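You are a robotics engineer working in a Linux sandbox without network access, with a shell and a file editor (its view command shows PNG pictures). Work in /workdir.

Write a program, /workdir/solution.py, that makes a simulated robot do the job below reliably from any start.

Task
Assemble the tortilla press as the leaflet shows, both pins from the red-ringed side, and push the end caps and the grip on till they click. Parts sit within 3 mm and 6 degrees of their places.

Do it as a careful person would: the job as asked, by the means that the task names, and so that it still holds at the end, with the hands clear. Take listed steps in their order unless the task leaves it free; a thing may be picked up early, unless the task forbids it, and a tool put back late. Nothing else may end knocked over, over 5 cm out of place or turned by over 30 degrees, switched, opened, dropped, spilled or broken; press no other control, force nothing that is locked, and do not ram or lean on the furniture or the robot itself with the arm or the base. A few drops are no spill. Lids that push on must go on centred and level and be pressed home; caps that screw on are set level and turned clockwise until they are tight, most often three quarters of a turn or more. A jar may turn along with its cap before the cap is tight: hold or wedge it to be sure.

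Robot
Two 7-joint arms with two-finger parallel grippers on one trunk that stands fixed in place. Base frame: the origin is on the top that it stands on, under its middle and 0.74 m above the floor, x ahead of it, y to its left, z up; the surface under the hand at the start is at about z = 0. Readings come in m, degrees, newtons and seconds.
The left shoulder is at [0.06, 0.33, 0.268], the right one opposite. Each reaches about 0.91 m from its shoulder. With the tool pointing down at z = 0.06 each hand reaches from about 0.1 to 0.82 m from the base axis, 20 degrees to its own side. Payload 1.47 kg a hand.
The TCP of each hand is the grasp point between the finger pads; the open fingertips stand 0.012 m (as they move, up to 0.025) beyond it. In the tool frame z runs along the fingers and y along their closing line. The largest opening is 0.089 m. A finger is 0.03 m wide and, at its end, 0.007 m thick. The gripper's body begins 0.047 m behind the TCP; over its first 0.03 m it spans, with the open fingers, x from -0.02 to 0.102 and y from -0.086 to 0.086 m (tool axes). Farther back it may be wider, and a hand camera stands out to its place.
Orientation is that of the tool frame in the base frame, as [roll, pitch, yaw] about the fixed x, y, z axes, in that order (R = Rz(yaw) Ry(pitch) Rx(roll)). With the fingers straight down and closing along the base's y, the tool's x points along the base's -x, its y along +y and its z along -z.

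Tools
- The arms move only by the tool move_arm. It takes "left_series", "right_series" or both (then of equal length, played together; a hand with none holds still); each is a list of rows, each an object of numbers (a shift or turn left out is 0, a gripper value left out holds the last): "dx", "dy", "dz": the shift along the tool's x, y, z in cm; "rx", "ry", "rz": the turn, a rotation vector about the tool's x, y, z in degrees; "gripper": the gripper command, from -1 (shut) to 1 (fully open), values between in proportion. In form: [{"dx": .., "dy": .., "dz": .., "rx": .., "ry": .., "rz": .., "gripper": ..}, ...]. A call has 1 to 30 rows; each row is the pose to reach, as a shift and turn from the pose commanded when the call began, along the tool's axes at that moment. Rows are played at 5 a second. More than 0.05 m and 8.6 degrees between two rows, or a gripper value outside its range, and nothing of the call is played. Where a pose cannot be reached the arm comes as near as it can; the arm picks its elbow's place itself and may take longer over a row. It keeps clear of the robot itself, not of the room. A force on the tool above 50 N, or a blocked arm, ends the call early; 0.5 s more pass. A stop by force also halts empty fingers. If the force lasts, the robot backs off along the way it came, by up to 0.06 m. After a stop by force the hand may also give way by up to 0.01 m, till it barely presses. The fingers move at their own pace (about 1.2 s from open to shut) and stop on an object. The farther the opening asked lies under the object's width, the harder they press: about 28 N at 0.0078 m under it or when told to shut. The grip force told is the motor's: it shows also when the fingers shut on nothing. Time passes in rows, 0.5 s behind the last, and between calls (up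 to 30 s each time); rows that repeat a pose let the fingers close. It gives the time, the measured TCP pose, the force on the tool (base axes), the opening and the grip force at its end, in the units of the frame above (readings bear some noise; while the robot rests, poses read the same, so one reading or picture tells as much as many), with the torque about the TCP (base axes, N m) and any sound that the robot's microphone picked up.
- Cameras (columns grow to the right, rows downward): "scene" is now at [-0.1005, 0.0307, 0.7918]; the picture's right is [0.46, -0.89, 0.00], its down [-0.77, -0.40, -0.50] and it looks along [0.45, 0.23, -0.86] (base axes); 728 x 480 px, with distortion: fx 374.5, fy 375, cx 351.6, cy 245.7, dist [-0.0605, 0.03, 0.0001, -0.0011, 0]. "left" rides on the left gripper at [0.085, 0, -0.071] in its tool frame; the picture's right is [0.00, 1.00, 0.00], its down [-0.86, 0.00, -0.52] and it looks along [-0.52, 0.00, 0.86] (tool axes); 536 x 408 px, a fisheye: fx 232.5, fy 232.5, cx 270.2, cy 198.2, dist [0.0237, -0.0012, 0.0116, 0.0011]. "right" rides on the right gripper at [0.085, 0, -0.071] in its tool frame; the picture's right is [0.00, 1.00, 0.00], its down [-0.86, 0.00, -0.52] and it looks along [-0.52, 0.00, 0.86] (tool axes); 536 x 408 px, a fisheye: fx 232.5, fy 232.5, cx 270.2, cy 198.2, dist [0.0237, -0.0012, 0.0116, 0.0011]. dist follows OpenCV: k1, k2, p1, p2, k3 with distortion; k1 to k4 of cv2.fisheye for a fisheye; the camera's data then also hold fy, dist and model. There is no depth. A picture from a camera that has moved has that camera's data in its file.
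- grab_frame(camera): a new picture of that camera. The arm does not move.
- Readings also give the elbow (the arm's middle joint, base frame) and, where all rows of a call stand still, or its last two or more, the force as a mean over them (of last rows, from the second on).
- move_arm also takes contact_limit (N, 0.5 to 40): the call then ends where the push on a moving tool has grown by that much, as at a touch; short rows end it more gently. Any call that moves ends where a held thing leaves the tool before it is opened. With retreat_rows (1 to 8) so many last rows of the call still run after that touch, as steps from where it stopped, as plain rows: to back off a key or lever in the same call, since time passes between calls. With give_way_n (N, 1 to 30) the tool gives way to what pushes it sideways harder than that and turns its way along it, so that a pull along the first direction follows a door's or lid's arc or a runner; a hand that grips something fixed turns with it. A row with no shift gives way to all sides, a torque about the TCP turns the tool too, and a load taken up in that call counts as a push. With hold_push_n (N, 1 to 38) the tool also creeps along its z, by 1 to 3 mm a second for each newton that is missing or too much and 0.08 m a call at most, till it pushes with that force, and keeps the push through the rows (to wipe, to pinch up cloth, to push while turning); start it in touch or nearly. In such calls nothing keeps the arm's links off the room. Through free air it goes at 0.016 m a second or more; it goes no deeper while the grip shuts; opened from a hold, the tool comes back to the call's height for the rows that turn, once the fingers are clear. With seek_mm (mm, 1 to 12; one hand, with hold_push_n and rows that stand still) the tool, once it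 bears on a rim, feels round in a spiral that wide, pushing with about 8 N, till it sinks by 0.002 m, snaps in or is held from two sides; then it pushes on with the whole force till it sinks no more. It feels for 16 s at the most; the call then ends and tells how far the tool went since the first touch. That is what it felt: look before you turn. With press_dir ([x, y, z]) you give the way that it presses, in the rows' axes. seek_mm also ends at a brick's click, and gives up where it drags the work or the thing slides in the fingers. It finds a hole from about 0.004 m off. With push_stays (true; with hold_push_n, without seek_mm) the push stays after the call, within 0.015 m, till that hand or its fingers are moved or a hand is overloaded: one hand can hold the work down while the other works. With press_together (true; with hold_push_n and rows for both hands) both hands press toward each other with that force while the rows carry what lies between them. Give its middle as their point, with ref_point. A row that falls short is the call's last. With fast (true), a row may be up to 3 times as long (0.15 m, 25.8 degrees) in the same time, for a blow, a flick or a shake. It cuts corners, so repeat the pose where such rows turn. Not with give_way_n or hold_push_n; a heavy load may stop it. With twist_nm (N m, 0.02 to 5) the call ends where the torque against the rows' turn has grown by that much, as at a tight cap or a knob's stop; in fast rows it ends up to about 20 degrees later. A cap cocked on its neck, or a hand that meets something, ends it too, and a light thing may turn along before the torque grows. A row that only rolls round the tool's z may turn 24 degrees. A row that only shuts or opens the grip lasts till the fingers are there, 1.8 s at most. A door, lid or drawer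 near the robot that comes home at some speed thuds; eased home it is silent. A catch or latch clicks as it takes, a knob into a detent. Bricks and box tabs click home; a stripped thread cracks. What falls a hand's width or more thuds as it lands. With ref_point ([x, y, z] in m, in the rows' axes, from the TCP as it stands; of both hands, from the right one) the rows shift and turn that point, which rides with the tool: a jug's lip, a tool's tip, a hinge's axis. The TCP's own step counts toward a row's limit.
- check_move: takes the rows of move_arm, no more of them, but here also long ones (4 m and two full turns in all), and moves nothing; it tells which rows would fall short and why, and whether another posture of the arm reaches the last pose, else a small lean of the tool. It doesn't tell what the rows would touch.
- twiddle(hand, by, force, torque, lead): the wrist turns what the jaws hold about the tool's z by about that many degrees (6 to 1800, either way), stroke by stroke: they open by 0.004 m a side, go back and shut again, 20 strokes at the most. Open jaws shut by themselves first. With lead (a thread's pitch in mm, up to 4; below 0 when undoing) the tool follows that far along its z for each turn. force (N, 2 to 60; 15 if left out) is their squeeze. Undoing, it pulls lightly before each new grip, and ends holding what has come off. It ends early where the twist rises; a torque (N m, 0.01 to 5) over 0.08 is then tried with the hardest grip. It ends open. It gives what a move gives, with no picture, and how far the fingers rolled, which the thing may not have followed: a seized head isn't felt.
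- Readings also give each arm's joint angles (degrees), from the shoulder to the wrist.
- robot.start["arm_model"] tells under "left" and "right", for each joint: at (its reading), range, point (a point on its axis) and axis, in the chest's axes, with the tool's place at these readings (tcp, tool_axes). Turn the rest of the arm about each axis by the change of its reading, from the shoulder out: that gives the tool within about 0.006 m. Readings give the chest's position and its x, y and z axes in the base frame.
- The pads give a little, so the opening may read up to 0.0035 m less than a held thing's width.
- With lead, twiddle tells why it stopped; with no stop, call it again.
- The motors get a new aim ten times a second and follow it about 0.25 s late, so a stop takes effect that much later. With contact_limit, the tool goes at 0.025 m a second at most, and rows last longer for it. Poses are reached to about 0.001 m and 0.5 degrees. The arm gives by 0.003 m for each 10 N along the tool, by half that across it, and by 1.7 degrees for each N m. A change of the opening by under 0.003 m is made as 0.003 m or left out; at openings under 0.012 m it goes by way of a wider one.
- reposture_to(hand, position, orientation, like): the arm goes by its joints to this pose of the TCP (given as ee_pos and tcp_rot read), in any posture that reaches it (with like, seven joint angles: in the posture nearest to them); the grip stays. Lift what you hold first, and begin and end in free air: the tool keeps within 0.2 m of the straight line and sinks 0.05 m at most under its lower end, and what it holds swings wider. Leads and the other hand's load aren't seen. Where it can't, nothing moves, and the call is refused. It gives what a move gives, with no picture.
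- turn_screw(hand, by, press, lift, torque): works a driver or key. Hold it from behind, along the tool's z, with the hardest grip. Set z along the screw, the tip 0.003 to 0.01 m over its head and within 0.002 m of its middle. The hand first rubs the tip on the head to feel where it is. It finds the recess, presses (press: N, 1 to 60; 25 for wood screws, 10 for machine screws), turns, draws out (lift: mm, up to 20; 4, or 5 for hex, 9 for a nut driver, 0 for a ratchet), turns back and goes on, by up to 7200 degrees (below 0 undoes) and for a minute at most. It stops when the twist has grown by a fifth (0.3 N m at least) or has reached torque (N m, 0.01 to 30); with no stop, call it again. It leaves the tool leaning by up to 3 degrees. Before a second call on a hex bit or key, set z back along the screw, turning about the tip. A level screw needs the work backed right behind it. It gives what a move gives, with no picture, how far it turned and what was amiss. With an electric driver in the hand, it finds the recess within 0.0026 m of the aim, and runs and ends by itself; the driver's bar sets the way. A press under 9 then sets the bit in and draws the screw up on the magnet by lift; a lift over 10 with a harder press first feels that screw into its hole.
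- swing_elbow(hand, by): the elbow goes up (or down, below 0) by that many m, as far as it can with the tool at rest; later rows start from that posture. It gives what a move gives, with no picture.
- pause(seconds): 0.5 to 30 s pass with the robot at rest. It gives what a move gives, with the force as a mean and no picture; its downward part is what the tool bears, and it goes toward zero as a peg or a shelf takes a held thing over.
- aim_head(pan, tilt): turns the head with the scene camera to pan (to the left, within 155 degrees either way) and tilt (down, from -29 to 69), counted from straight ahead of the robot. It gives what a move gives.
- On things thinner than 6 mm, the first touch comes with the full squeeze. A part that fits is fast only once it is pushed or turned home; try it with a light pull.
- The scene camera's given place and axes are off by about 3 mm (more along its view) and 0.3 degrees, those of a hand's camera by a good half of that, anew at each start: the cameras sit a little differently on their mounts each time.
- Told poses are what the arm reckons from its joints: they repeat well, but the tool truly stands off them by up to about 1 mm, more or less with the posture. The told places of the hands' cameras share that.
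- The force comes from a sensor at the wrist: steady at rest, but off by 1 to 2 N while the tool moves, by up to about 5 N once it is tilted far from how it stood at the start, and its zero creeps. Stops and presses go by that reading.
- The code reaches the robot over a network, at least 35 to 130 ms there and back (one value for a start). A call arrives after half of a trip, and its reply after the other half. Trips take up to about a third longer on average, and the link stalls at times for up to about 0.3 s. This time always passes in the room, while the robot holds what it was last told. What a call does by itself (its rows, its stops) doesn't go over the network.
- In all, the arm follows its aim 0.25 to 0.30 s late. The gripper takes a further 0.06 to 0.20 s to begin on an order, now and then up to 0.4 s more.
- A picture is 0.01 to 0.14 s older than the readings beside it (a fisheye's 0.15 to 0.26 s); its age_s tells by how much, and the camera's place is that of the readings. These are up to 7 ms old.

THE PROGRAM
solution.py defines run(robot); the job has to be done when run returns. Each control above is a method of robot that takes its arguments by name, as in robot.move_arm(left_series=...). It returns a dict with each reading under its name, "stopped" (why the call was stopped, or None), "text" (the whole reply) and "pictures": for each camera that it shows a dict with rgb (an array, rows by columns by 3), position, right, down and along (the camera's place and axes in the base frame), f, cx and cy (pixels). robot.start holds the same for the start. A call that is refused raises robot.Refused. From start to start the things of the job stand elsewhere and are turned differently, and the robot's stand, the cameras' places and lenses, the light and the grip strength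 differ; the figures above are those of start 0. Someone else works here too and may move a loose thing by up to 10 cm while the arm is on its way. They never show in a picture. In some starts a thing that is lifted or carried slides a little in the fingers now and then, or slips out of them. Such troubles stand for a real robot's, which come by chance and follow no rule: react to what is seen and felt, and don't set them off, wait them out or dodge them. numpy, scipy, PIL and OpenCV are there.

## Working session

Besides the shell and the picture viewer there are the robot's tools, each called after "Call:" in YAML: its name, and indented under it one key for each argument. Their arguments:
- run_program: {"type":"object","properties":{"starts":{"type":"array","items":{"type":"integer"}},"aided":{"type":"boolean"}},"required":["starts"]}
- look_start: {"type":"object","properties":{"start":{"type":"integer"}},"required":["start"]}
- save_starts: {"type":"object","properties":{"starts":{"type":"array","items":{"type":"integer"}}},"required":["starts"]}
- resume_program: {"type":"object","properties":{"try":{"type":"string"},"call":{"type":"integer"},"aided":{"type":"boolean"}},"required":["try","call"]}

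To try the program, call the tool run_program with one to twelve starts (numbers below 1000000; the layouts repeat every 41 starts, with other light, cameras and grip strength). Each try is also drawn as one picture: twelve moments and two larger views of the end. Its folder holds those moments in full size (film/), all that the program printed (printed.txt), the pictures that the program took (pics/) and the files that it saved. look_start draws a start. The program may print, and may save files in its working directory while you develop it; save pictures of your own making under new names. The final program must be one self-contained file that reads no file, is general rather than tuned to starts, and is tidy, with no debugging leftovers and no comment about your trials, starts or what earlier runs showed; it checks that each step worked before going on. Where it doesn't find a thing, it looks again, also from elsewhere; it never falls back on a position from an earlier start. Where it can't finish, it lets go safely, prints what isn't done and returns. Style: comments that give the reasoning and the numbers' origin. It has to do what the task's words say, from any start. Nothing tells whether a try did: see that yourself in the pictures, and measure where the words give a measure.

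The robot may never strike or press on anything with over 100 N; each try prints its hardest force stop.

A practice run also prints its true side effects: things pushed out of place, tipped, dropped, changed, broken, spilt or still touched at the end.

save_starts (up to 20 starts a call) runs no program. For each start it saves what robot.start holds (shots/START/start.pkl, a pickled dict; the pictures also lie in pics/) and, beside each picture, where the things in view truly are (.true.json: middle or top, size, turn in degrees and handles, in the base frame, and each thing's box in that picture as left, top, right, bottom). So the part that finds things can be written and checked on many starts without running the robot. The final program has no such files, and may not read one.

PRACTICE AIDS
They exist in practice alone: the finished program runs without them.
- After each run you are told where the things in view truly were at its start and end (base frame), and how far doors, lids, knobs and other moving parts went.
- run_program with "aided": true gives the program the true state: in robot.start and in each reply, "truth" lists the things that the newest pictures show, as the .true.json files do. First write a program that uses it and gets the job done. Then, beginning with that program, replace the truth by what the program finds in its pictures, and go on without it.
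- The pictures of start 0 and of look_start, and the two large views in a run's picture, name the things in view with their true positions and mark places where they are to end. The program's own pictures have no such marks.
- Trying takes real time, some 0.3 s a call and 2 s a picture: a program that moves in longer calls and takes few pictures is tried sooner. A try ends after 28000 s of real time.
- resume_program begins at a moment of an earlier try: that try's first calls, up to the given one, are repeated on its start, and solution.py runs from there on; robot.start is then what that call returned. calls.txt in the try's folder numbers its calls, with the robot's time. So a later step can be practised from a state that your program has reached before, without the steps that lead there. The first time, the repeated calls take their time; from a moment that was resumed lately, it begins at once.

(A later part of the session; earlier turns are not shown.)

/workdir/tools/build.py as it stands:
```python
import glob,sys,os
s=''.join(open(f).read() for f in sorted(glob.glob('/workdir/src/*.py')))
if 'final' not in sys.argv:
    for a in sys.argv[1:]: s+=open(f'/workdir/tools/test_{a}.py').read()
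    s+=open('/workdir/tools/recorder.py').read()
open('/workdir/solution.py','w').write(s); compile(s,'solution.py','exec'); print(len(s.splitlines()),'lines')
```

```bash
cd /workdir && python3 tools/build.py final && cat src/a_geom.py src/b_solids.py src/c_parts.py src/d_camera.py
```

```text
2266 lines
"""Assembles the tortilla press in the leaflet's order: liner, plate, its pin and cap, lever, its pin and cap, grip.

The things are found by their colours against the wooden table, and measured by fitting models of their edges
to the pictures. Each part is measured before it is gripped, in the fingers together with the press before it
goes in, and once more when it is let go. Caps and the grip count as on when they have clicked.
A step that goes wrong raises a Mishap and is tried again from what is then seen.
"""

import contextlib
import copy
import functools
import itertools

import cv2
import numpy as np
from scipy import ndimage, optimize
from scipy.spatial.transform import Rotation

MM = 0.001
UP = np.array([0.0, 0.0, 1.0])


# ----------------------------------------------------------------------------
# Poses (4 x 4 matrices; metres and degrees)
# ----------------------------------------------------------------------------

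def pose(p=(0, 0, 0), rot=None):
    T = np.eye(4)
    T[:3, 3] = p
    if rot is not None:
        T[:3, :3] = rot
    return T


def shift(x=0.0, y=0.0, z=0.0):
    return pose((x, y, z))


def turn(axis, degrees):
    c, s = np.cos(np.radians(degrees)), np.sin(np.radians(degrees))
    i, j = {"x": (1, 2), "y": (2, 0), "z": (0, 1)}[axis]
    T = np.eye(4)
    T[i, i] = T[j, j] = c
    T[i, j], T[j, i] = -s, s
    return T


def flat(x, y, yaw, z=0.0):
    return shift(x, y, z) @ turn("z", yaw)


def inv(T):
    return pose(-T[:3, :3].T @ T[:3, 3], T[:3, :3].T)


def apply(T, points):
    return np.asarray(points, float) @ T[:3, :3].T + T[:3, 3]


def rotvec(R):
    return Rotation.from_matrix(R[:3, :3]).as_rotvec()


def from_rotvec(v):
    return Rotation.from_rotvec(v).as_matrix()


def unit(v):
    v = np.asarray(v, float)
    return v / np.maximum(np.linalg.norm(v, axis=-1, keepdims=True), 1e-12)


def dot(a, b):
    return np.sum(a * b, -1, keepdims=True)


def across(v, axis):
    """The part of v at right angles to a unit axis."""
    return v - dot(v, axis) * axis


def wrap(degrees):
    return (degrees + 180.0) % 360.0 - 180.0


def heading(v):
    return float(np.degrees(np.arctan2(v[1], v[0])))


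def yaw_of(T):
    return heading(T[:3, 0])


def level(T):
    """The level frame at T whose y is nearest to T's."""
    return flat(*T[:2, 3], heading(T[:3, 1]) - 90, T[2, 3])


def gap(A, B):
    """Distance (m) and angle (degrees) between two poses."""
    cos = (np.trace(A[:3, :3].T @ B[:3, :3]) - 1) / 2
    return float(np.linalg.norm(A[:3, 3] - B[:3, 3])), float(np.degrees(np.arccos(np.clip(cos, -1, 1))))


def blend(A, B, share):
    return pose(A[:3, 3] + share * (B[:3, 3] - A[:3, 3]),
                A[:3, :3] @ from_rotvec(share * rotvec(A[:3, :3].T @ B[:3, :3])))


def steps(A, B, length, angle=7.0):
    """Poses on the straight way from A to B, no farther apart than the length and the angle."""
    count = int(max(np.ceil(np.divide(gap(A, B), (length, angle))).max(), 1))
    return [blend(A, B, (k + 1) / count) for k in range(count)]


def moved(T, by):
    """T shifted along the axes it is given in."""
    return pose(T[:3, 3] + np.asarray(by, float), T[:3, :3])


# ----------------------------------------------------------------------------
# Shapes: each thing is a set of convex solids, with sample points on their edges
# ----------------------------------------------------------------------------

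class Solid:
    """A convex solid spanned by rings of corners (mm), all of equal count."""

    def __init__(self, rings, tone, creases=True):
        rings = np.asarray(rings, float) * MM
        count, sides = rings.shape[:2]
        self.tone, self.corners = tone, rings.reshape(-1, 3)
        self.middle = self.corners.mean(0)
        self.radius = np.linalg.norm(self.corners - self.middle, axis=1).max()
        ahead = np.roll(rings, -1, axis=1)

        def outward(normal, point):
            return unit(normal) * np.sign(np.sum(normal * (point - self.middle), -1, keepdims=True))

        wall = outward(np.cross(ahead[:-1] - rings[:-1], rings[1:] - rings[:-1]), rings[:-1])
        ends = [outward(np.cross(r[1] - r[0], r[2] - r[1]), r[0]) for r in (rings[0], rings[-1])]
        self.normals = np.vstack([wall.reshape(-1, 3), ends])
        self.offsets = np.sum(self.normals * np.vstack([rings[:-1].reshape(-1, 3), rings[0, 0], rings[-1, 0]]), 1)
        faces = np.concatenate([np.tile(ends[0], (1, sides, 1)), wall, np.tile(ends[1], (1, sides, 1))])
        edges = [(rings[k, i], ahead[k, i], faces[k, i], faces[k + 1, i]) for k in range(count) for i in range(sides)]
        edges += [(rings[k, i], rings[k + 1, i], wall[k, i - 1], wall[k, i])
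                  for k in range(count - 1) for i in range(sides)]
        # Faces that meet at under 60 degrees show no edge of their own, only an outline.
        self.edges = [(a, b, m, n, creases and m @ n < 0.5) for a, b, m, n in edges]


def box(xs, ys, zs, tone, creases=True):
    return Solid([[(xs[0], ys[0], z), (xs[1], ys[0], z), (xs[1], ys[1], z), (xs[0], ys[1], z)] for z in zs],
                 tone, creases)


def ring(axis, centre, place, radius, sides):
    angle = (np.arange(sides) + 0.5) * 2 * np.pi / sides
    k = "xyz".index(axis)
    points = np.tile(np.asarray(centre, float), (sides, 1))
    points[:, k] += place
    points[:, (k + 1) % 3] += radius * np.cos(angle)
    points[:, (k + 2) % 3] += radius * np.sin(angle)
    return points


def lathe(axis, centre, profile, tone, sides=24, creases=True):
    """A solid of revolution; profile lists (place along the axis, radius)."""
    return Solid([ring(axis, centre, s, r, sides) for s, r in profile], tone, creases)


def mark(points, normal, closed=False):
    """Edges along points (mm) on a face with that normal: a recess, a hole's mouth."""
    points, normal = np.asarray(points, float) * MM, unit(normal)
    return [(a, b, normal, normal, True) for a, b in zip(points if closed else points[:-1], np.roll(points, -1, 0))]


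class Shape:
    def __init__(self, solids, marks=(), spacing=1.5):
        self.solids = solids
        rows = []
        for k, edges in enumerate([solid.edges for solid in solids] + [marks]):
            for a, b, m, n, crease in edges:
                length = np.linalg.norm(b - a)
                count = max(1, int(round(length / (spacing * MM))))
                rows += [(*(a + (b - a) * (i + 0.5) / count), *((b - a) / length), *m, *n, crease, k, length / count)
                         for i in range(count)]
        rows = np.array(rows)
        # Edges that lie on or inside another solid of the same thing can't be seen.
        seen = np.ones(len(rows), bool)
        for k, solid in enumerate(solids):
            outside = (rows[:, :3] @ solid.normals.T - solid.offsets).max(1) > 0.1 * MM
            seen &= outside | (rows[:, 13] == k) | (rows[:, 13] == len(solids))
        rows = rows[seen]
        self.points, self.tangents, self.left, self.right = (rows[:, i:i + 3] for i in (0, 3, 6, 9))
        self.crease, self.owner, self.length = rows[:, 12] > 0, rows[:, 13].astype(int), rows[:, 14]
        # On bright round steel the highlight has a stronger border than the outline, which misleads.
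        self.trust = np.array([0.3 if solid.tone == "bright" else 1 for solid in solids] + [1])[self.owner]
        self.corners = np.vstack([s.corners for s in solids] or [self.points])
        self.low, self.high = self.corners.min(0), self.corners.max(0)
        # A thinner set of points, the lowest in each cell of 12 mm, stands for the shape when it is moved.
        rising = self.points[np.argsort(self.points[:, 2])]
        self.hull = rising[np.unique(np.round(rising / (12 * MM)), axis=0, return_index=True)[1]]

    def distance(self, points, within):
        """How far the points are from the shape at least; close to the truth if less than `within`."""
        result = np.linalg.norm(points - np.clip(points, self.low, self.high), axis=-1)
        near = result < within
        if near.any():
            faces = np.min([(points[near] @ s.normals.T - s.offsets).max(1) for s in self.solids], 0)
            result[near] = np.where(faces < 0, faces, np.maximum(faces, result[near]))
        return result

    def hides(self, eye, points, skin=0.2 * MM):
        """Which points the shape hides from the eye (all in the shape's frame)."""
        hidden = np.zeros(len(points), bool)
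        rays = points - eye
        for solid in self.solids:
            share = np.clip(rays @ (solid.middle - eye) / np.sum(rays * rays, 1), 0, 1)
            near = np.flatnonzero(np.linalg.norm(eye + share[:, None] * rays - solid.middle, axis=1) < solid.radius)
            if len(near):
                slope = rays[near] @ solid.normals.T
                room = solid.offsets - skin - solid.normals @ eye
                cross = room / np.where(np.abs(slope) < 1e-12, 1e-12, slope)
                enter = np.where(slope < 0, cross, 0).max(1)
                leave = np.where(slope >= 0, cross, 1).min(1)
                hidden[near[enter < np.minimum(leave, 1)]] = True
        return hidden

    def edges_from(self, eye):
        """The edge samples that show from the eye, and which of them are outline."""
        to_eye = eye - self.points
        left, right = np.sum(self.left * to_eye, 1) > 0, np.sum(self.right * to_eye, 1) > 0
        index = np.flatnonzero((left != right) | (self.crease & left))
        index = index[~self.hides(eye, self.points[index])]
        return index, (left != right)[index]


# ----------------------------------------------------------------------------
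# The parts (mm, measured by fitting these shapes to close pictures)
# The press's frame: origin on the table under the dish's middle, x to the red rings,
# y to the tall ears. Pins, caps and the grip have their x along their axis.
# ----------------------------------------------------------------------------

HINGE = (0, -115, 38)       # middle of the plate's hinge
PIVOT = (0, 115, 61)        # middle of the lever's hinge


def mouths(centre, faces, radius):
    return [e for x, side in faces for e in mark(ring("x", centre, x, radius, 16), (side, 0, 0), True)]


def base_shape():
    solids = [lathe("z", (0, 0, 0), [(15.5, 88), (25.5, 88)], "metal", 72),
              box((-22, 22), (-124.8, 124.8), (11.5, 22), "metal")]
    arc = np.radians(np.linspace(12, 348, 60))
    marks = mark(np.c_[80.2 * np.cos(arc), 80.2 * np.sin(arc), np.full(60, 25.5)], (0, 0, 1))
    for centre, inner in ((HINGE, 13), (PIVOT, 7)):
        _, y, z = centre
        solids += [lathe("x", centre, [(-22, 9.7), (-21, 10.7), (-inner - 1, 10.7), (-inner, 9.7)], "metal"),
                   lathe("x", centre, [(inner, 9.7), (inner + 1, 10.7), (19, 10.7)], "metal"),
                   lathe("x", centre, [(19, 10.6), (21.7, 10.6), (22.7, 9.6)], "red")]
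        solids += [box((s * inner, s * 22), (y - 9.7, y + 9.7), (22, z - 4.6), "metal") for s in (1, -1)]
        marks += mouths(centre, ((22.7, 1), (-22, -1), (inner, -1), (-inner, 1)), 6)
    return Shape(solids, marks, 2.0)


BASE = base_shape()
LINER = Shape([lathe("z", (0, 0, 0), [(0, 79.6), (3, 79.6)], "white", 72),
               box((70, 93), (-13, 13), (0, 3), "white"),
               box((92.3, 112.1), (-12.8, 12.8), (0, 20.5), "white")], (), 2.0)
PLATE = Shape([lathe("z", (0, 0, 0), [(0, 83.8), (4, 83.8)], "metal", 72),
               box((-7, 7), (-44.4, 59.3), (4, 25), "metal"),
               box((-11.3, 11.3), (-109, -70.2), (2.5, 14.6), "metal"),
               lathe("x", (0, -114.6, 11.5), [(-11.3, 8.6), (-10.3, 9.6), (10.3, 9.6), (11.3, 8.6)], "metal")],
              (), 2.0)
# The bar's end at the eye is the one crisp edge across the lever, so it counts three times.
LEVER = Shape([box((-5.7, 5.7), (-173.8, -5.3), (-7.5, 7.5), "metal"),
               lathe("x", (0, 0, 0), [(-5.7, 7.4), (-4.9, 8.2), (4.9, 8.2), (5.7, 7.4)], "bright"),
               lathe("y", (0, 0, 0), [(-234, 3.5), (-229.5, 5.5), (-173.8, 5.5)], "metal")],
              mouths((0, 0, 0), ((5.7, 1), (-5.7, -1)), 5) + 2 * mark([(-5, -5.3, 7.5), (5, -5.3, 7.5)], UP), 2.0)
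# Seen from above, only the place of the shaft's foot on the head tells a pin's slope, so it too counts three times.
PIN = Shape([lathe("x", (0, 0, 0), [(0, 10), (15.5, 10), (17, 8.5)], "red"),
             lathe("x", (0, 0, 0), [(-60, 1.2), (-54, 4), (0, 4)], "bright")],
            3 * mouths((0, 0, 0), ((0, -1),), 3.8), 1.5)
CAP = Shape([lathe("x", (0, 0, 0), [(-18, 8.2), (-16, 10.2), (0, 10.2)], "black", 24, False)], (), 1.0)
GRIP = Shape([lathe("x", (0, 0, 0), [(-74.8, 7.3), (-68.5, 11.2), (0, 11.2)], "black", 24, False)], (), 1.5)


def leaflet_shape(margin):
    """The leaflet leans back on a stand; its origin is under its middle, with y pointing away from its face."""
    return Shape([Solid([[(x, -94 - margin, 0), (x, 96.5 + margin, 0), (x, 58 + margin, 265 + margin),
                          (x, 54 - margin, 265 + margin)] for x in (-210 - margin, 210 + margin)], "white")], (), 6.0)


LEAFLET = leaflet_shape(0)


# ----------------------------------------------------------------------------
# Pictures, and fitting a shape's edges to them
# ----------------------------------------------------------------------------

class Picture:
    def __init__(self, data, frame=None):
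        self.rgb = np.ascontiguousarray(data["rgb"])
        self.height, self.width = self.rgb.shape[:2]
        self.fisheye = data["model"] == "fisheye"
        self.focal = np.array([data["f"], data["fy"]], float)
        self.centre = np.array([data["cx"], data["cy"]], float)
        self.dist = np.array(data["dist"], float)
        axes = Rotation.from_matrix(np.array([data[k] for k in ("right", "down", "along")], float).T).as_matrix()
        self.frame = pose(data["position"], axes) if frame is None else frame
        self.blind = np.zeros((self.height, self.width), bool)
        # Brightness and two colour differences. The latter count double: grey metal and
        # wood are often equally bright, and shadows have no colour edge.
        mix = np.array([[0.33, 0.34, 0.33], [1.0, 0.0, -1.0], [0.6, -1.2, 0.6]], np.float32)
        self.tones = cv2.GaussianBlur(self.rgb.astype(np.float32) @ mix.T, (0, 0), 0.6)
        if self.fisheye:
            rows, columns = np.ogrid[:self.height, :self.width]
            self.blind |= np.hypot(columns - self.centre[0], rows - self.centre[1]) > 260

    def colours(self):
        """Per pixel, from 0 to 1: not wood, red, black. The wood itself serves as the white card:
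        its yellowness lies about 0.5 above that of all the parts, whatever the light."""
        r, g, b = cv2.split(cv2.GaussianBlur(self.rgb.astype(np.float32), (0, 0), 0.7) + 4)
        yellow, red, light = np.log((r + g) / (2 * b)), np.log(r / g), (r + g + b) / 3
        wood = (yellow > 0.36) & (red < 0.5) & (light > 35) & ~self.blind
        if not wood.any():
            wood = ~self.blind
        red = np.clip((red - np.median(red[wood]) - 0.2) / 0.3, 0, 1)
        grey = np.clip((np.median(yellow[wood]) - 0.15 - yellow) / 0.2, 0, 1)
        dark = np.clip((0.62 - light / np.median(light[wood])) / 0.2, 0, 1)
        return cv2.merge([np.maximum(grey, red), red, dark * np.minimum(2 * grey, 1) * (1 - red)])

    def outline(self, points):
        """The outline (pixels) of the convex body that the points span. The lens bends its straight edges."""
        points = apply(inv(self.frame), points)
        front, back = points[points[:, 2] > MM][:, None], points[points[:, 2] <= MM]
        if not len(front):
            return None
        cuts = front + (back - front) * (front[..., 2:] - MM) / (front[..., 2:] - back[:, 2:])
        points = np.vstack([front[:, 0], cuts.reshape(-1, 3)])
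        hull = cv2.convexHull((points[:, :2] / points[:, 2:]).astype(np.float32), returnPoints=False)
        corners = unit(points[hull.ravel()])
        rays = np.linspace(corners, np.roll(corners, -1, 0), 12, axis=1).reshape(-1, 3)
        return np.round(self.project(apply(self.frame, rays))).astype(np.int32)

    def covered(self, bodies, margin=2):
        """The blind pixels, and those that convex bodies (each given by points) cover."""
        mask = np.zeros((self.height, self.width), np.uint8)
        for outline in map(self.outline, bodies):
            if outline is not None:
                cv2.fillPoly(mask, [outline], 1)
        return self.blind | (cv2.dilate(mask, np.ones((2 * margin + 1,) * 2, np.uint8)) > 0)

    def cover(self, bodies):
        self.blind = self.covered(bodies)

    def cover_balls(self, middles, radii):
        eye, rims = self.frame[:3, 3], []
        angles = np.linspace(0, 2 * np.pi, 16, endpoint=False)[:, None]
        for middle, radius in zip(middles, radii):
            ray = unit(middle - eye)
            spread = np.arcsin(min(radius / np.linalg.norm(middle - eye), 0.8))
            if np.arccos(ray @ self.frame[:3, 2]) - spread < 1.15:
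                u = unit(np.cross(ray, self.frame[:3, 0] + 0.37 * self.frame[:3, 1]))
                rims.append(eye + ray + np.tan(spread) * (np.cos(angles) * u + np.sin(angles) * np.cross(ray, u)))
        self.cover(rims)

    def project(self, points):
        x, y, z = np.moveaxis((points - self.frame[:3, 3]) @ self.frame[:3, :3], -1, 0)
        k = self.dist
        if self.fisheye:
            r = np.maximum(np.hypot(x, y), 1e-12)
            t = np.minimum(np.arctan2(r, z), 1.6)
            t2 = t * t
            s = t * (1 + t2 * (k[0] + t2 * (k[1] + t2 * (k[2] + t2 * k[3])))) / r
            return np.stack([x * s, y * s], -1) * self.focal + self.centre
        z = np.maximum(z, 0.3 * np.hypot(x, y) + 1e-9)
        x, y = x / z, y / z
        r2 = x * x + y * y
        s = 1 + r2 * (k[0] + r2 * (k[1] + r2 * k[4]))
        return np.stack([x * s + 2 * k[2] * x * y + k[3] * (r2 + 2 * x * x),
                         y * s + k[2] * (r2 + 2 * y * y) + 2 * k[3] * x * y], -1) * self.focal + self.centre

    def density(self, points, normal):
        """About how many pixels the picture has for a square millimetre of a face at each point."""
        rays = self.frame[:3, 3] - points
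        return (self.focal[0] * MM) ** 2 * np.maximum(rays @ normal, 0) / np.linalg.norm(rays, axis=-1) ** 3

    def shows(self, pixels, blind=None, border=3):
        blind = self.blind if blind is None else blind
        u, v = np.round(np.moveaxis(pixels, -1, 0)).astype(int)
        inside = (u >= border) & (v >= border) & (u < self.width - border) & (v < self.height - border)
        return inside & ~blind[np.clip(v, 0, self.height - 1), np.clip(u, 0, self.width - 1)]

    @staticmethod
    def sample(image, pixels):
        grid = pixels.reshape(len(pixels), -1, 2).astype(np.float32)
        values = cv2.remap(image, grid, None, cv2.INTER_LINEAR, borderMode=cv2.BORDER_REPLICATE)
        return values.reshape(pixels.shape[:-1] + image.shape[2:])


class Edges:
    """The edges of a shape at pose T @ offset that show in a picture, with the picture's edges near each."""

    def __init__(self, picture, shape, T, reach, screens=(), offset=np.eye(4)):
        self.picture = picture
        eye, T = picture.frame[:3, 3], T @ offset
        index, outline = shape.edges_from(apply(inv(T), eye))
        points = apply(T, shape.points[index])
        pixels = picture.project(points)
        along = picture.project(points + 1e-4 * shape.tangents[index] @ T[:3, :3].T) - pixels
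        keep = picture.shows(pixels)
        for other, place in screens:
            keep &= ~other.hides(apply(inv(place), eye), apply(inv(place), points), skin=-0.6 * MM)
        self.index, self.pixels, along = index[keep], pixels[keep], along[keep]
        self.points = apply(offset, shape.points[self.index])
        # A sample counts by the picture length it stands for, up to 3 pixels.
        span = np.linalg.norm(along, axis=1) / 1e-4 * shape.length[self.index]
        self.weight = np.minimum(span / 3, 1) * np.where(outline[keep], 1.0, 0.6) * shape.trust[self.index]
        along = unit(along)
        self.normals = np.stack([-along[:, 1], along[:, 0]], 1)
        self.offsets = self.strength = np.zeros((len(self.index), 1))
        if len(self.index):
            self.search(along, reach)

    def search(self, along, reach):
        steps = np.arange(-2 * reach - 2, 2 * reach + 3) * 0.5
        grid = (self.pixels[:, None, None] + steps[None, :, None, None] * self.normals[:, None, None]
                + np.array([-1.0, 0.0, 1.0])[None, None, :, None] * along[:, None, None])
        profile = self.picture.sample(self.picture.tones, grid).mean(2)
        slope = np.linalg.norm(profile[:, 2:] - profile[:, :-2], axis=2)
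        slope /= 20 + 0.8 * profile[:, 1:-1, 0].mean(1, keepdims=True)
        a, b, c = slope[:, :-2], slope[:, 1:-1], slope[:, 2:]
        peaks = np.where((b > a) & (b >= c), b, 0)
        places = steps[2:-2] + 0.25 * (c - a) / np.maximum(2 * b - a - c, 1e-9) * (peaks > 0)
        best = np.argsort(-peaks, axis=1)[:, :4]
        self.offsets = np.take_along_axis(places, best, 1)
        # Grain and the seams of the wood stay under 2 % a pixel; 12 % is a clear edge.
        self.strength = np.clip((np.take_along_axis(peaks, best, 1) - 0.02) / 0.10, 0, 1.5)

    def miss(self, T):
        return np.sum((self.picture.project(apply(T, self.points)) - self.pixels) * self.normals, 1)

    def pull(self, T, blur):
        """Per sample: how far (pixels) the nearby edges pull, how surely, and how well one matches."""
        away = self.offsets - self.miss(T)[:, None]
        match = self.strength * np.exp(-0.5 * (away / blur) ** 2)
        total = match.sum(1)
        return np.sum(match * away, 1) / np.maximum(total, 1e-9), self.weight * total / (total + 0.15), total


class Fit:
    """The pose near T at which a shape's edges match the pictures best.

    spread tells how far the pose may be off along and about the axes of the pivot (mm, degrees; 0 holds it),
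    reach how far to look for edges (pixels). Screens (shape, pose) hide edges; riders (shape, offset) move
    along and count too. score is the share of the expected edges that were found, count their amount."""

    def __init__(self, shape, T, pictures, spread, reach=8, screens=(), pivot=None, riders=()):
        pivot = level(T) if pivot is None else pivot
        spread = np.array(spread, float) * ([MM] * 3 + [np.pi / 180] * 3)
        basis, held, bodies = np.diag(spread)[:, spread > 0], inv(pivot) @ T, [(shape, np.eye(4)), *riders]

        def place(x):
            return pivot @ pose(basis[:3] @ x, from_rotvec(basis[3:] @ x)) @ held

        def edges_near(T, reach):
            return [Edges(picture, own, T, reach, [*screens, *((s, T @ o) for s, o in bodies if o is not at)], at)
                    for picture in pictures for own, at in bodies]

        x = np.zeros(basis.shape[1])
        for blur in [b for b in (8, 5, 3, 2) if b <= reach / 2] + [1.2, 0.7]:
            seen = edges_near(T, int(max(3, 2.2 * blur)))
            for _ in range(4):
                normal, push, nudged = np.eye(len(x)), -x, [place(x + d) for d in 1e-3 * np.eye(len(x))]
                for edges in seen:
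                    away, weight, _ = edges.pull(T, blur)
                    here = edges.miss(T)
                    slope = np.stack([edges.miss(other) - here for other in nudged], 1) / 1e-3
                    # Neighbouring samples err alike, so each counts as if it were 2 pixels off.
                    weighted = slope.T * weight / max(blur, 2.0) ** 2
                    normal, push = normal + weighted @ slope, push + weighted @ away
                x = x + np.linalg.solve(normal, push)
                T = place(x)
        self.pose, seen = T, edges_near(T, 3)
        self.count = sum(e.weight.sum() for e in seen)
        self.score = sum(e.weight @ np.minimum(e.pull(T, 0.9)[2], 1) for e in seen) / max(self.count, 1e-9)

    def evidence(self):
        """The amount of matching edges beyond the 30 % that chance gives."""
        return (self.score - 0.3) * self.count
```

```bash
cd /workdir && cat src/e_search.py src/f_body.py src/g_room.py
```

```text
# ----------------------------------------------------------------------------
# Searching: the pictures are laid onto the table and compared with each thing's footprint
# ----------------------------------------------------------------------------

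NOT_WOOD, RED, BLACK = range(3)


class Plan:
    """What the pictures show of a level plane, seen from above. `frame` is its middle."""

    def __init__(self, pictures, frame, half, cell=3 * MM, screens=()):
        self.frame, self.cell = frame, cell
        x, y = np.meshgrid(*(np.arange(-int(h / cell), int(h / cell) + 1) * cell for h in half))
        self.points = apply(frame, np.stack([x, y, 0 * x], -1))
        total, weights = np.zeros(x.shape + (3,), np.float32), np.zeros(x.shape, np.float32)
        bodies = [apply(T, solid.corners) for shape, T in screens for solid in shape.solids]
        for picture in pictures:
            pixels = picture.project(self.points)
            # The picture that has the most pixels for a spot decides it almost alone.
            weight = picture.density(self.points, UP) ** 3 * picture.shows(pixels, picture.covered(bodies))
            total += weight[..., None] * picture.sample(picture.colours, pixels)
            weights += weight
        self.seen, self.density = weights > 0, np.cbrt(weights)
        self.colours = total / np.maximum(weights, 1e-30)[..., None]

    def footprint(self, shape, T, size, tone=None):
        """The cells that a shape at T covers, in a square round the plan's origin."""
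        mask = np.zeros((2 * size + 1,) * 2, np.uint8)
        for solid in shape.solids:
            if tone in (None, solid.tone):
                corners = apply(T, solid.corners)[:, :2] / self.cell + size
                cv2.fillConvexPoly(mask, cv2.convexHull(np.round(16 * corners).astype(np.int32)), 1, shift=4)
        return mask

    def matches(self, shape, middle, channel, allowed, count, step):
        """The likeliest places of a shape's middle: where its colour fills its footprint and not the fringe
        around it. Gives (score, x, y, yaws), with the better yaws first."""
        size = int(np.linalg.norm(shape.corners - middle, axis=1).max() / self.cell) + 6
        yaws, scores = np.arange(0, 360, step), []
        for yaw in yaws:
            inside = self.footprint(shape, turn("z", yaw) @ pose(-middle), size, "red" if channel == RED else None)
            fringe = cv2.dilate(inside, np.ones((9, 9), np.uint8)) - cv2.dilate(inside, np.ones((3, 3), np.uint8))
            kernel = (inside / inside.sum() - fringe / fringe.sum()).astype(np.float32)
            scores.append(cv2.filter2D(self.colours[..., channel], -1, kernel, borderType=cv2.BORDER_CONSTANT))
        scores = np.array(scores)
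        best, found = np.where(allowed, scores.max(0), -1), []
        for _ in range(count):
            row, column = np.unravel_index(best.argmax(), best.shape)
            by_yaw = scores[:, row, column]
            peaks = np.flatnonzero((by_yaw >= np.roll(by_yaw, 1)) & (by_yaw >= np.roll(by_yaw, -1)))
            found.append((float(best[row, column]), *self.points[row, column, :2],
                          yaws[peaks[np.argsort(-by_yaw[peaks])]] + yaw_of(self.frame)))
            apart = max(0.02, 0.5 * (shape.high - shape.low)[:2].min())
            best[np.linalg.norm(self.points - self.points[row, column], axis=-1) < apart] = -1
        return found


class Table:
    """The top, 1.3 m by 0.85 m. The floor may be brownish too, so it is found by the step in colour
    from the 24 mm just inside its edges to the 24 mm just outside."""

    def __init__(self, pictures):
        def summed(image, grown):
            size = 2 * (np.round(self.half / plan.cell).astype(int) + grown)
            return cv2.boxFilter(image, -1, tuple(size.tolist()), normalize=False, borderType=cv2.BORDER_CONSTANT)

        self.half, plan = np.array([0.65, 0.425]), Plan(pictures, shift(0.3, 0, 0), (1.2, 1.2), 6 * MM)
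        wood = (0.5 - plan.colours[..., NOT_WOOD]) * plan.seen
        middle, most = len(wood) // 2, -np.inf
        for angle in range(180):
            turned = cv2.warpAffine(wood, cv2.getRotationMatrix2D((middle, middle), angle, 1), wood.shape)
            score = 2 * summed(turned, 0) - summed(turned, -4) - summed(turned, 4)
            if score.max() > most:
                most, (row, column) = score.max(), np.unravel_index(score.argmax(), score.shape)
                offset = (np.array([column, row]) - middle - 0.5) * plan.cell
                self.frame = plan.frame @ turn("z", angle) @ shift(*offset)

    def inside(self, points):
        """How far the points are from the nearest edge (below 0 beyond it)."""
        return np.min(self.half - np.abs(apply(inv(self.frame), points)[..., :2]), -1)

    def face(self, leaflet):
        """Turns the frame's y to the wall, which is behind the leaflet."""
        quarters = round(wrap(yaw_of(leaflet) - yaw_of(self.frame)) / 90)
        self.frame, self.half = self.frame @ turn("z", 90 * quarters), np.roll(self.half, quarters)

    def from_wall(self, points):
        """A window's frame stands out 13 mm over the edge, which is only known to about 15 mm."""
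        return self.half[1] - 0.028 - apply(inv(self.frame), points)[..., 1]


def find_leaflet(pictures, table):
    """Its lower edge is the only long straight border of the wood inside the table."""
    plan = Plan(pictures, table.frame, table.half, 5 * MM)
    strip, fits = Shape([box((-210, 210), (-25, 25), (0, 1), "white")], (), 500), []
    for score, x, y, yaws in plan.matches(strip, 0 * UP, NOT_WOOD, table.inside(plan.points) > 0.09, 4, 3):
        for yaw in (yaws[0], yaws[0] + 180):
            T = flat(x, y, yaw) @ shift(0, 0.069, 0)
            if T[:2, 1] @ (x, y) > 0:
                fits.append(Fit(LEAFLET, T, pictures, (20, 20, 0, 0, 0, 5), 16))
                fits[-1].score *= score
    return max(fits, key=lambda fit: fit.score)


# ----------------------------------------------------------------------------
# The robot's own body (lengths from its arm_model; girths from its pictures, rounded up)
# ----------------------------------------------------------------------------

SHOULDER = {"left": np.array([0.06, 0.33, 0.268]), "right": np.array([0.06, -0.33, 0.268])}
OTHER = {"left": "right", "right": "left"}
OPEN = 0.0889               # the widest opening
UPPER_ARM, FOREARM, ELBOW_RADIUS = 0.2977, 0.3512, 0.09
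FOREARM_KINK = np.radians(12.75)    # between the forearm's tube and the line from elbow to wrist
COLUMN = Shape([lathe("z", (0, 0, 0), [(0, 66), (20, 66)], "white", 12),
                lathe("z", (0, 0, 0), [(20, 50), (190, 50)], "white", 12),
                lathe("z", (0, 0, 0), [(190, 60), (230, 72), (330, 72)], "white", 12)], (), 50)
# The head's pole leans back from a round foot and passes through a flat bracket.
POLE = Shape([lathe("z", (0, 0, 0), [(0, 54), (50, 50), (60, 36), (90, 30)], "black", 12),
              box((-110, 67), (-26, 26), (90, 107), "black"),
              Solid([ring("z", (x, 0, 0), z, 30, 12) for x, z in ((-10, 90), (-150, 700))], "black")], (), 50)

# A hand's camera in its tool frame, and the outline of the wide open fingers as it sees them (mm).
CAMERA = pose((0.085, 0, -0.0703), turn("y", -31.164)[:3, :3] @ turn("z", 90)[:3, :3])
FINGER_EDGES = Shape([], [edge for s in (1, -1) for ends in (
    [(-15, 44.75, -20), (-15, 44.8, 9)], [(-12, 44.7, 11.5), (11, 44.7, 11.5)], [(15, 47, 11.23), (15, 50.2, 11.23)],
    [(15, 52.2, 3), (15, 52.2, 10)], [(15, 53.3, -19), (15, 52.6, -3)])
    for edge in mark(np.multiply(ends, (1, s, 1)) - CAMERA[:3, 3] / MM, (1, 0, -1))], 1.0)


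def fingertip(opening):
    """How far the fingertips stand beyond the TCP: they swing on links of 55 mm."""
    return np.sqrt(0.055 ** 2 - (opening / 2 - 0.009) ** 2) - 0.030


def upright(p, yaw, lean=0.0):
    """A tool pose with the fingers down and the camera towards yaw; leaning lowers the camera."""
    return pose(p) @ turn("z", yaw) @ turn("y", lean) @ turn("x", 180)


def hand_balls(opening):
    """Balls (x, y, z, radius) that fill the hand, in the tool frame. The fingers' come first."""
    h, t = opening / 2 / MM, fingertip(opening) / MM
    half = [(x, h + 4, t - back, 4.5) for x in (-11, 0, 11) for back in (4, 13, 24)]
    half += [(x, h + 9, t - 23, 8) for x in (-6, 6)]
    half += [(x, h + 11, t - 44, 15) for x in (-7, 7)]
    half += [(0, 0.75 * h + 22, 0.75 * t - 55, 22), (0, h / 2 + 35, t / 2 - 66, 27)]
    half += [(0, 15, -84, 42), (0, 12, -115, 45)]
    balls = [(x, s * y, z, r) for x, y, z, r in half for s in (1, -1)]
    balls += [(82, 0, -72, 28), (62, 0, -105, 28), (45, 0, -135, 28), (0, 0, -155, 50), (0, 0, -200, 50),
              (0, 0, -247, 52)]
    return np.array(balls) * MM


def hand_outline(opening):
    """Convex pieces (points in the tool frame) of what a hand's camera sees of its own hand."""
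    h, t = opening / 2 / MM, fingertip(opening) / MM
    pad = [(x, h + y, t - back) for x in (-15, 15) for y in (0, 8) for back in (0, 36)]
    back = [(x, h + y, t - back) for x in (-12, 12) for y in (4, 15) for back in (17, 40)]
    knuckle = [(x, h + y, t - back) for x in (-16, 16) for y, back in ((4, 36), (8, 31), (20, 33), (4, 50))]
    link = knuckle + [(x, y, -62) for x in (-16, 16) for y in (h / 2 + 4, 44 + h / 2)]
    pieces = [np.array(piece) * (1, s, 1) for piece in (pad, back, link) for s in (1, -1)]
    pieces += [np.array([(x, y, z) for x, z in ((20, -47), (60, -90)) for y in (k, k + 20)])
               for k in range(-60, 60, 20)]
    return [piece * MM for piece in pieces]


FINGER_BALLS, HAND_BALLS = 26, len(hand_balls(OPEN))
ARM_BALLS = HAND_BALLS + 10


class Posture:
    """An arm at one or more tool poses. Unless its place is given, the elbow stands as high as it can."""

    def __init__(self, side, poses, opening=OPEN, elbow=None):
        self.poses = np.reshape(poses, (-1, 4, 4))
        self.shoulder, self.opening = SHOULDER[side], opening
        x, z, tcp = self.poses[:, :3, 0], self.poses[:, :3, 2], self.poses[:, :3, 3]
        # The wrist's middle lies 247 mm behind the TCP and 76 mm aside, towards the elbow.
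        top = tcp - 0.247 * z
        out = unit(across((top - self.shoulder) * (1, 1, 0), z))
        for _ in range(3):
            self.wrist = top - 0.076 * out
            line = unit(self.wrist - self.shoulder)
            span = dot(self.wrist - self.shoulder, line)
            cos = np.clip((UPPER_ARM ** 2 + span ** 2 - FOREARM ** 2) / (2 * UPPER_ARM * span), -1, 1)
            self.elbow = self.shoulder + UPPER_ARM * (cos * line + np.sqrt(1 - cos ** 2) * unit(across(UP, line)))
            if elbow is not None:
                self.elbow = np.tile(elbow, (len(z), 1))
            self.tube = unit(self.wrist - self.elbow)
            outer = unit(across(self.elbow - self.shoulder, self.tube))
            self.tube = np.cos(FOREARM_KINK) * self.tube - np.sin(FOREARM_KINK) * outer
            bent = across(self.tube, z)
            out = unit(bent) * np.where(dot(bent, out) < 0, -1, 1)
        self.span = span[:, 0]
        self.bend = np.degrees(np.arctan2(dot(self.tube, out), dot(self.tube, z)))[:, 0]
        self.roll = np.degrees(np.arctan2(dot(np.cross(x, out), z), dot(x, out)))[:, 0]

    def slack(self):
        """How far (m) each pose is inside the reach. The arm stretches to 0.649 m and folds to 0.132 m
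        from shoulder to wrist, and a wrist that is nearly straight would spin round."""
        return np.minimum(np.minimum(0.640 - self.span, self.span - 0.150), (self.bend - 10) * 0.004)

    def balls(self):
        """Middles (poses x balls x 3) and radii, from the fingers to the upper arm."""
        hand = hand_balls(self.opening)
        middles = hand[:, :3] @ self.poses[:, :3, :3].transpose(0, 2, 1) + self.poses[:, None, :3, 3]
        links = [self.wrist - back * self.tube for back in (0, 0.07, 0.14, 0.21, 0.28)]
        links += [self.shoulder + share * (self.elbow - self.shoulder) for share in (1, 0.75, 0.5, 0.25, 0)]
        radii = [0.06, 0.06, 0.055, 0.055, 0.065, ELBOW_RADIUS, 0.07, 0.07, 0.085, 0.10]
        return np.concatenate([middles, np.stack(links, 1)], 1), np.r_[hand[:, 3], radii]


def apart(balls, others):
    """The narrowest gap between two arms, for each pose of the one and each of the other."""
    (middles, radii), (other_middles, other_radii) = balls, others
    middles, radii = middles[:, FINGER_BALLS - 4:], radii[FINGER_BALLS - 4:]
    other_middles, other_radii = other_middles[:, FINGER_BALLS - 4:], other_radii[FINGER_BALLS - 4:]
    away = np.linalg.norm(middles[:, None, :, None] - other_middles[None, :, None, :], axis=-1)
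    return (away - radii[:, None] - other_radii).min((2, 3))


# ----------------------------------------------------------------------------
# The things, how they are gripped, and the room that they leave for the arms
# ----------------------------------------------------------------------------

class Mishap(Exception):
    """A step went wrong in a way that another attempt may put right."""


def grasps(point, yaws, leans, depth, width):
    """Tool poses in a part's frame (mm), with the camera towards each of the yaws.

    The 30 mm wide pads reach `depth` below the point and, at the height of the part's flank,
    15 mm ahead of it, however they lean. That keeps them off the table and off the ears."""
    result = []
    for yaw, lean in itertools.product(yaws, leans):
        leaning, angle, rise = upright((0, 0, 0), 0, lean), np.radians(abs(lean)), depth + 4.5
        corner = apply(leaning, (np.copysign(15, lean), 0, fingertip(width * MM) / MM))
        ahead = rise * np.tan(angle) if lean >= 0 else min(rise / np.tan(angle), 30 * np.cos(angle))
        tcp = np.array([15 - ahead, 0, -depth]) - corner
        result.append(pose(np.array(point) * MM) @ turn("z", yaw) @ pose(tcp * MM) @ leaning)
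    return result


class Kind:
    """A sort of part. `stances` are the ways it lies, first that on the bare table; `level` is the height
    of its outline and `width` what the jaws read on it. With the `fitting` grasps the camera sees the end
    that has to go in; the `other` ones only serve to lay it somewhere handier, and the `spare` ones
    to take it off the press."""

    def __init__(self, name, shape, colour=NOT_WOOD, stances=(np.eye(4),), level=0, width=0,
                 fitting=(), other=(), spare=()):
        self.name, self.shape, self.colour, self.stances = name, shape, colour, stances
        self.level, self.width = level * MM, width * MM
        self.fitting, self.grasps, self.spare = list(fitting), [*fitting, *other], list(spare)
        self.opening = self.width + 14 * MM
        # The middle of what shows in its colour, about which it is turned in a search.
        shown = np.vstack([s.corners for s in shape.solids if colour != RED or s.tone == "red"])
        self.middle = (shown.min(0) + shown.max(0)) / 2 * (1, 1, 0)
        self.size = np.ptp(shown, axis=0)[:2].min()

    def lying(self, x, y, yaw, stance=0):
        T = self.stances[stance]
        return flat(x, y, yaw) @ moved(T, -apply(T, self.middle) * (1, 1, 0))

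    def turned(self, T, degrees):
        """T turned round on the spot."""
        spot = pose(apply(T, self.middle))
        return spot @ turn("z", degrees) @ inv(spot) @ T


FORWARD, LEANS = (0, 12, 24, 35), (0, 12, -12, 24, -24, 35, -35)
BASES = Kind("base", BASE, level=24)
LINERS = Kind("liner", LINER, NOT_WOOD, [shift()], 3, 26, grasps((102, 0, 13), [180], LEANS, 8, 26),
              grasps((102, 0, 13), [0], LEANS, 8, 26))
# The plate weighs 5 N, so it is gripped over its centre of mass, 8 mm towards the lug.
PLATES = Kind("plate", PLATE, NOT_WOOD, [shift()], 4, 15.9, grasps((0, -8, 15), [-90, 90], LEANS, 8, 16))
LEVERS = Kind("lever", LEVER, NOT_WOOD, [shift(z=0.008)], 10, 12,
              grasps((0, -80, 0), [90], (0, 12, -12, 24, 35), 5, 12),
              [G for y in (-80, -130) for G in grasps((0, y, 0), [90, -90], FORWARD, 5, 12)],
              [G for y in (-105, -55, -155, -30) for G in grasps((0, y, 0), [90, -90], (0, 12), 5, 12)])
# A pin lies level on its rest; on the table its tip sinks.
PINS = Kind("pin", PIN, RED, [shift(z=0.01) @ turn("y", -6.6), shift(z=0.0195)], 16, 19.3,
            grasps((17.5, 0, 0), [180], LEANS, 13, 20) + grasps((17.5, 0, 0), [180], FORWARD, 7.5, 20),
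            grasps((9, 0, 0), [0], FORWARD, 7.5, 20))
# A cap lies with its mouth a little lowered.
CAPS = Kind("cap", CAP, BLACK, [shift(z=0.0097) @ turn("y", 3)], 10, 20.2,
            grasps((-17.5, 0, 0), [0], FORWARD, 6.5, 21), grasps((-9, 0, 0), [0, 90, 180, -90], FORWARD, 7, 21))
GRIPS = Kind("grip", GRIP, BLACK, [shift(z=0.011)], 11, 22, grasps((-50, 0, 0), [0], (0, 12, -12, 24), 8, 21),
             grasps((-37, 0, 0), [0, 180], FORWARD, 8, 21))
LARGE = (LINERS, PLATES, LEVERS)
# The leaflet is only seen from afar, to some 5 mm, so the arms take it for larger.
LEAFLETS = Kind("leaflet", leaflet_shape(8))
# The wooden rest under the pins, from the middle between their heads.
RESTS = Kind("pin rest", Shape([box((-53, -3), (-50, 50), (0, 22), "wood")], (), 10))


class Thing:
    """Something on the table, or riding on a carrier: a hand, or the base."""

    def __init__(self, kind, T=None):
        self.kind, self.name, self.shape = kind, kind.name, kind.shape
        self.carrier, self.offset = None, T
        # Whether it was seen from close by; whether it is on its way to its seat; where it was taken from.
        self.inspected, self.bound, self.home = False, False, None

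    @property
    def pose(self):
        return self.offset if self.carrier is None else self.carrier.pose @ self.offset

    @property
    def middle(self):
        return apply(self.pose, self.kind.middle)

    def put(self, T, carrier=None):
        self.carrier, self.offset = carrier, T if carrier is None else inv(carrier.pose) @ T


def ramp(value, enough):
    """0 where there is enough, rising to 1 where there is nothing."""
    return np.clip(1 - value / enough, 0, None) ** 2


class Room:
    BESIDE = 0.22       # what stands beside the table (a stove) may be this high

    def __init__(self):
        self.table, self.missed = None, {side: [] for side in SHOULDER}
        self.leaflet, self.rest, self.base = Thing(LEAFLETS), Thing(RESTS), Thing(BASES)
        self.parts = [Thing(kind) for kind in (LINERS, PLATES, LEVERS, GRIPS, PINS, PINS, CAPS, CAPS)]

    @property
    def things(self):
        return [t for t in [self.leaflet, self.rest, self.base] + self.parts if t.offset is not None]

    @property
    def press(self):
        return [self.base] + [part for part in self.parts if part.carrier is self.base]

    @property
    def riders(self):
        return [(part.shape, part.offset) for part in self.press[1:]]

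    @property
    def standing(self):
        return [t for t in self.things if t.carrier in (None, self.base)]

    @contextlib.contextmanager
    def supposing(self):
        """Things that are moved in thought within this go back afterwards."""
        states = [(thing, thing.carrier, thing.offset) for thing in self.things]
        try:
            yield
        finally:
            for thing, carrier, offset in states:
                thing.carrier, thing.offset = carrier, offset

    @contextlib.contextmanager
    def without(self, thing):
        """Within this, a thing whose place is in doubt hides nothing."""
        state, thing.carrier, thing.offset = (thing.carrier, thing.offset), None, None
        try:
            yield
        finally:
            thing.carrier, thing.offset = state

    def distance(self, points, but=()):
        """How far points on the table are from its edge, the robot's feet and the things on it."""
        fixed = [(COLUMN, shift(*shoulder[:2])) for shoulder in SHOULDER.values()] + [(POLE, np.eye(4))]
        fixed += [(t.shape, t.pose) for t in self.standing if t not in but]
        return np.min([self.table.inside(points)] + [s.distance(apply(inv(T), points), 0.06) for s, T in fixed], 0)

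    def settled(self, part, T):
        """How a large part that is let down flat at T comes to rest: with its middle as low as the table
        and the press allow. The lever is too narrow to tell how it rolls."""
        pivot, heights = T @ pose(part.kind.middle), np.arange(75) * MM
        points = apply(T, part.shape.hull)
        probes = points[:, None] * (1, 1, 0) + heights[:, None] * UP
        filled = np.any([t.shape.distance(apply(inv(t.pose), probes), MM) <= 0 for t in self.press if t is not part], 0)
        # Each point rises by the middle's rise and by the two slopes times its arms.
        arms = np.c_[np.ones(len(points)), apply(inv(pivot), points)[:, :2]]
        roll = 0 if part.kind is LEVERS else 0.5
        rise, along_x, along_y = optimize.linprog((1, 0, 0), -arms, points[:, 2] - (filled * heights).max(1),
                                                  bounds=((0, None), (-roll, roll), (-0.5, 0.5))).x
        return pivot @ pose(rise * UP, from_rotvec((along_y, -along_x, 0))) @ pose(-part.kind.middle)

    def clearance(self, posture, touching=(), load=None, aloft=None):
        """Per pose, the narrowest gap round the arm and its load. Fingers may come close to the table
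        and to the `touching` things. `aloft` is what the other hand holds."""
        middles, radii = posture.balls()
        if load is not None:
            hull = apply(load.offset, load.shape.hull) @ posture.poses[:, :3, :3].transpose(0, 2, 1)
            middles = np.concatenate([hull + posture.poses[:, None, :3, 3], middles], 1)
            radii = np.r_[np.zeros(hull.shape[1]), radii]
        tips = len(radii) - ARM_BALLS + FINGER_BALLS
        hand = len(radii) - ARM_BALLS + HAND_BALLS
        gaps = middles[..., 2] - radii
        gaps[:, :tips][gaps[:, :tips] > 1.5 * MM] = np.inf
        beside = np.maximum(self.table.inside(middles[:, :hand]), middles[:, :hand, 2] - self.BESIDE)
        gaps[:, :hand] = np.minimum(gaps[:, :hand], beside - radii[:hand])
        gaps = np.minimum(gaps, self.table.from_wall(middles) - radii)
        # The robot keeps an arm 130 mm from the middle of the other's shoulder.
        for shoulder in SHOULDER.values():
            if shoulder is not posture.shoulder:
                gaps = np.minimum(gaps, np.linalg.norm(middles - shoulder, axis=-1) - radii - 0.127)
        solids = [(COLUMN, shift(*s[:2]), slice(hand if s is posture.shoulder else None)) for s in SHOULDER.values()]
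        solids += [(POLE, np.eye(4), slice(None))]
        solids += [(t.shape, t.pose, slice(tips if t in touching else 0, None)) for t in self.standing + [aloft] if t]
        for shape, T, balls in solids:
            away = shape.distance(apply(inv(T), middles[:, balls]), radii[balls] + 0.03) - radii[balls]
            gaps[:, balls] = np.minimum(gaps[:, balls], away)
        return np.minimum(gaps.min(1), self.elbow_room(posture))

    def elbow_room(self, posture):
        """No sensor stops the elbow, and it strays from its planned place. So it keeps 40 mm more off the wall."""
        return self.table.from_wall(posture.elbow) - ELBOW_RADIUS - 0.04

    def strain(self, side, poses, opening, touching=()):
        """Per pose, how awkward it is: 0 if easy, about 1 at some limit, infinite beyond it."""
        shape, poses = np.shape(poses)[:-2], np.reshape(poses, (-1, 4, 4))
        posture = Posture(side, poses, opening)
        slack, cost = posture.slack(), np.full(len(poses), np.inf)
        able = slack > 0
        if able.any():
            free = self.clearance(Posture(side, poses[able], opening), touching) - 3 * MM
            cost[able] = np.where(free > 0, ramp(free, 0.014), np.inf)
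        # Where the arm has failed to get once, it is sent again only for want of another way.
        for T in self.missed[side]:
            cost += 4 * ((np.linalg.norm(poses[:, :3, 3] - T[:3, 3], axis=1) < 0.03)
                         & (np.sum(poses[:, :3, :3] * T[:3, :3], (1, 2)) > 1 + 2 * np.cos(np.radians(10))))
        # The last joint ends at 175 degrees; beyond it the elbow has to swing out.
        return (cost + ramp(slack, 0.03) + ramp(180 - np.abs(posture.roll), 25)).reshape(shape)
```

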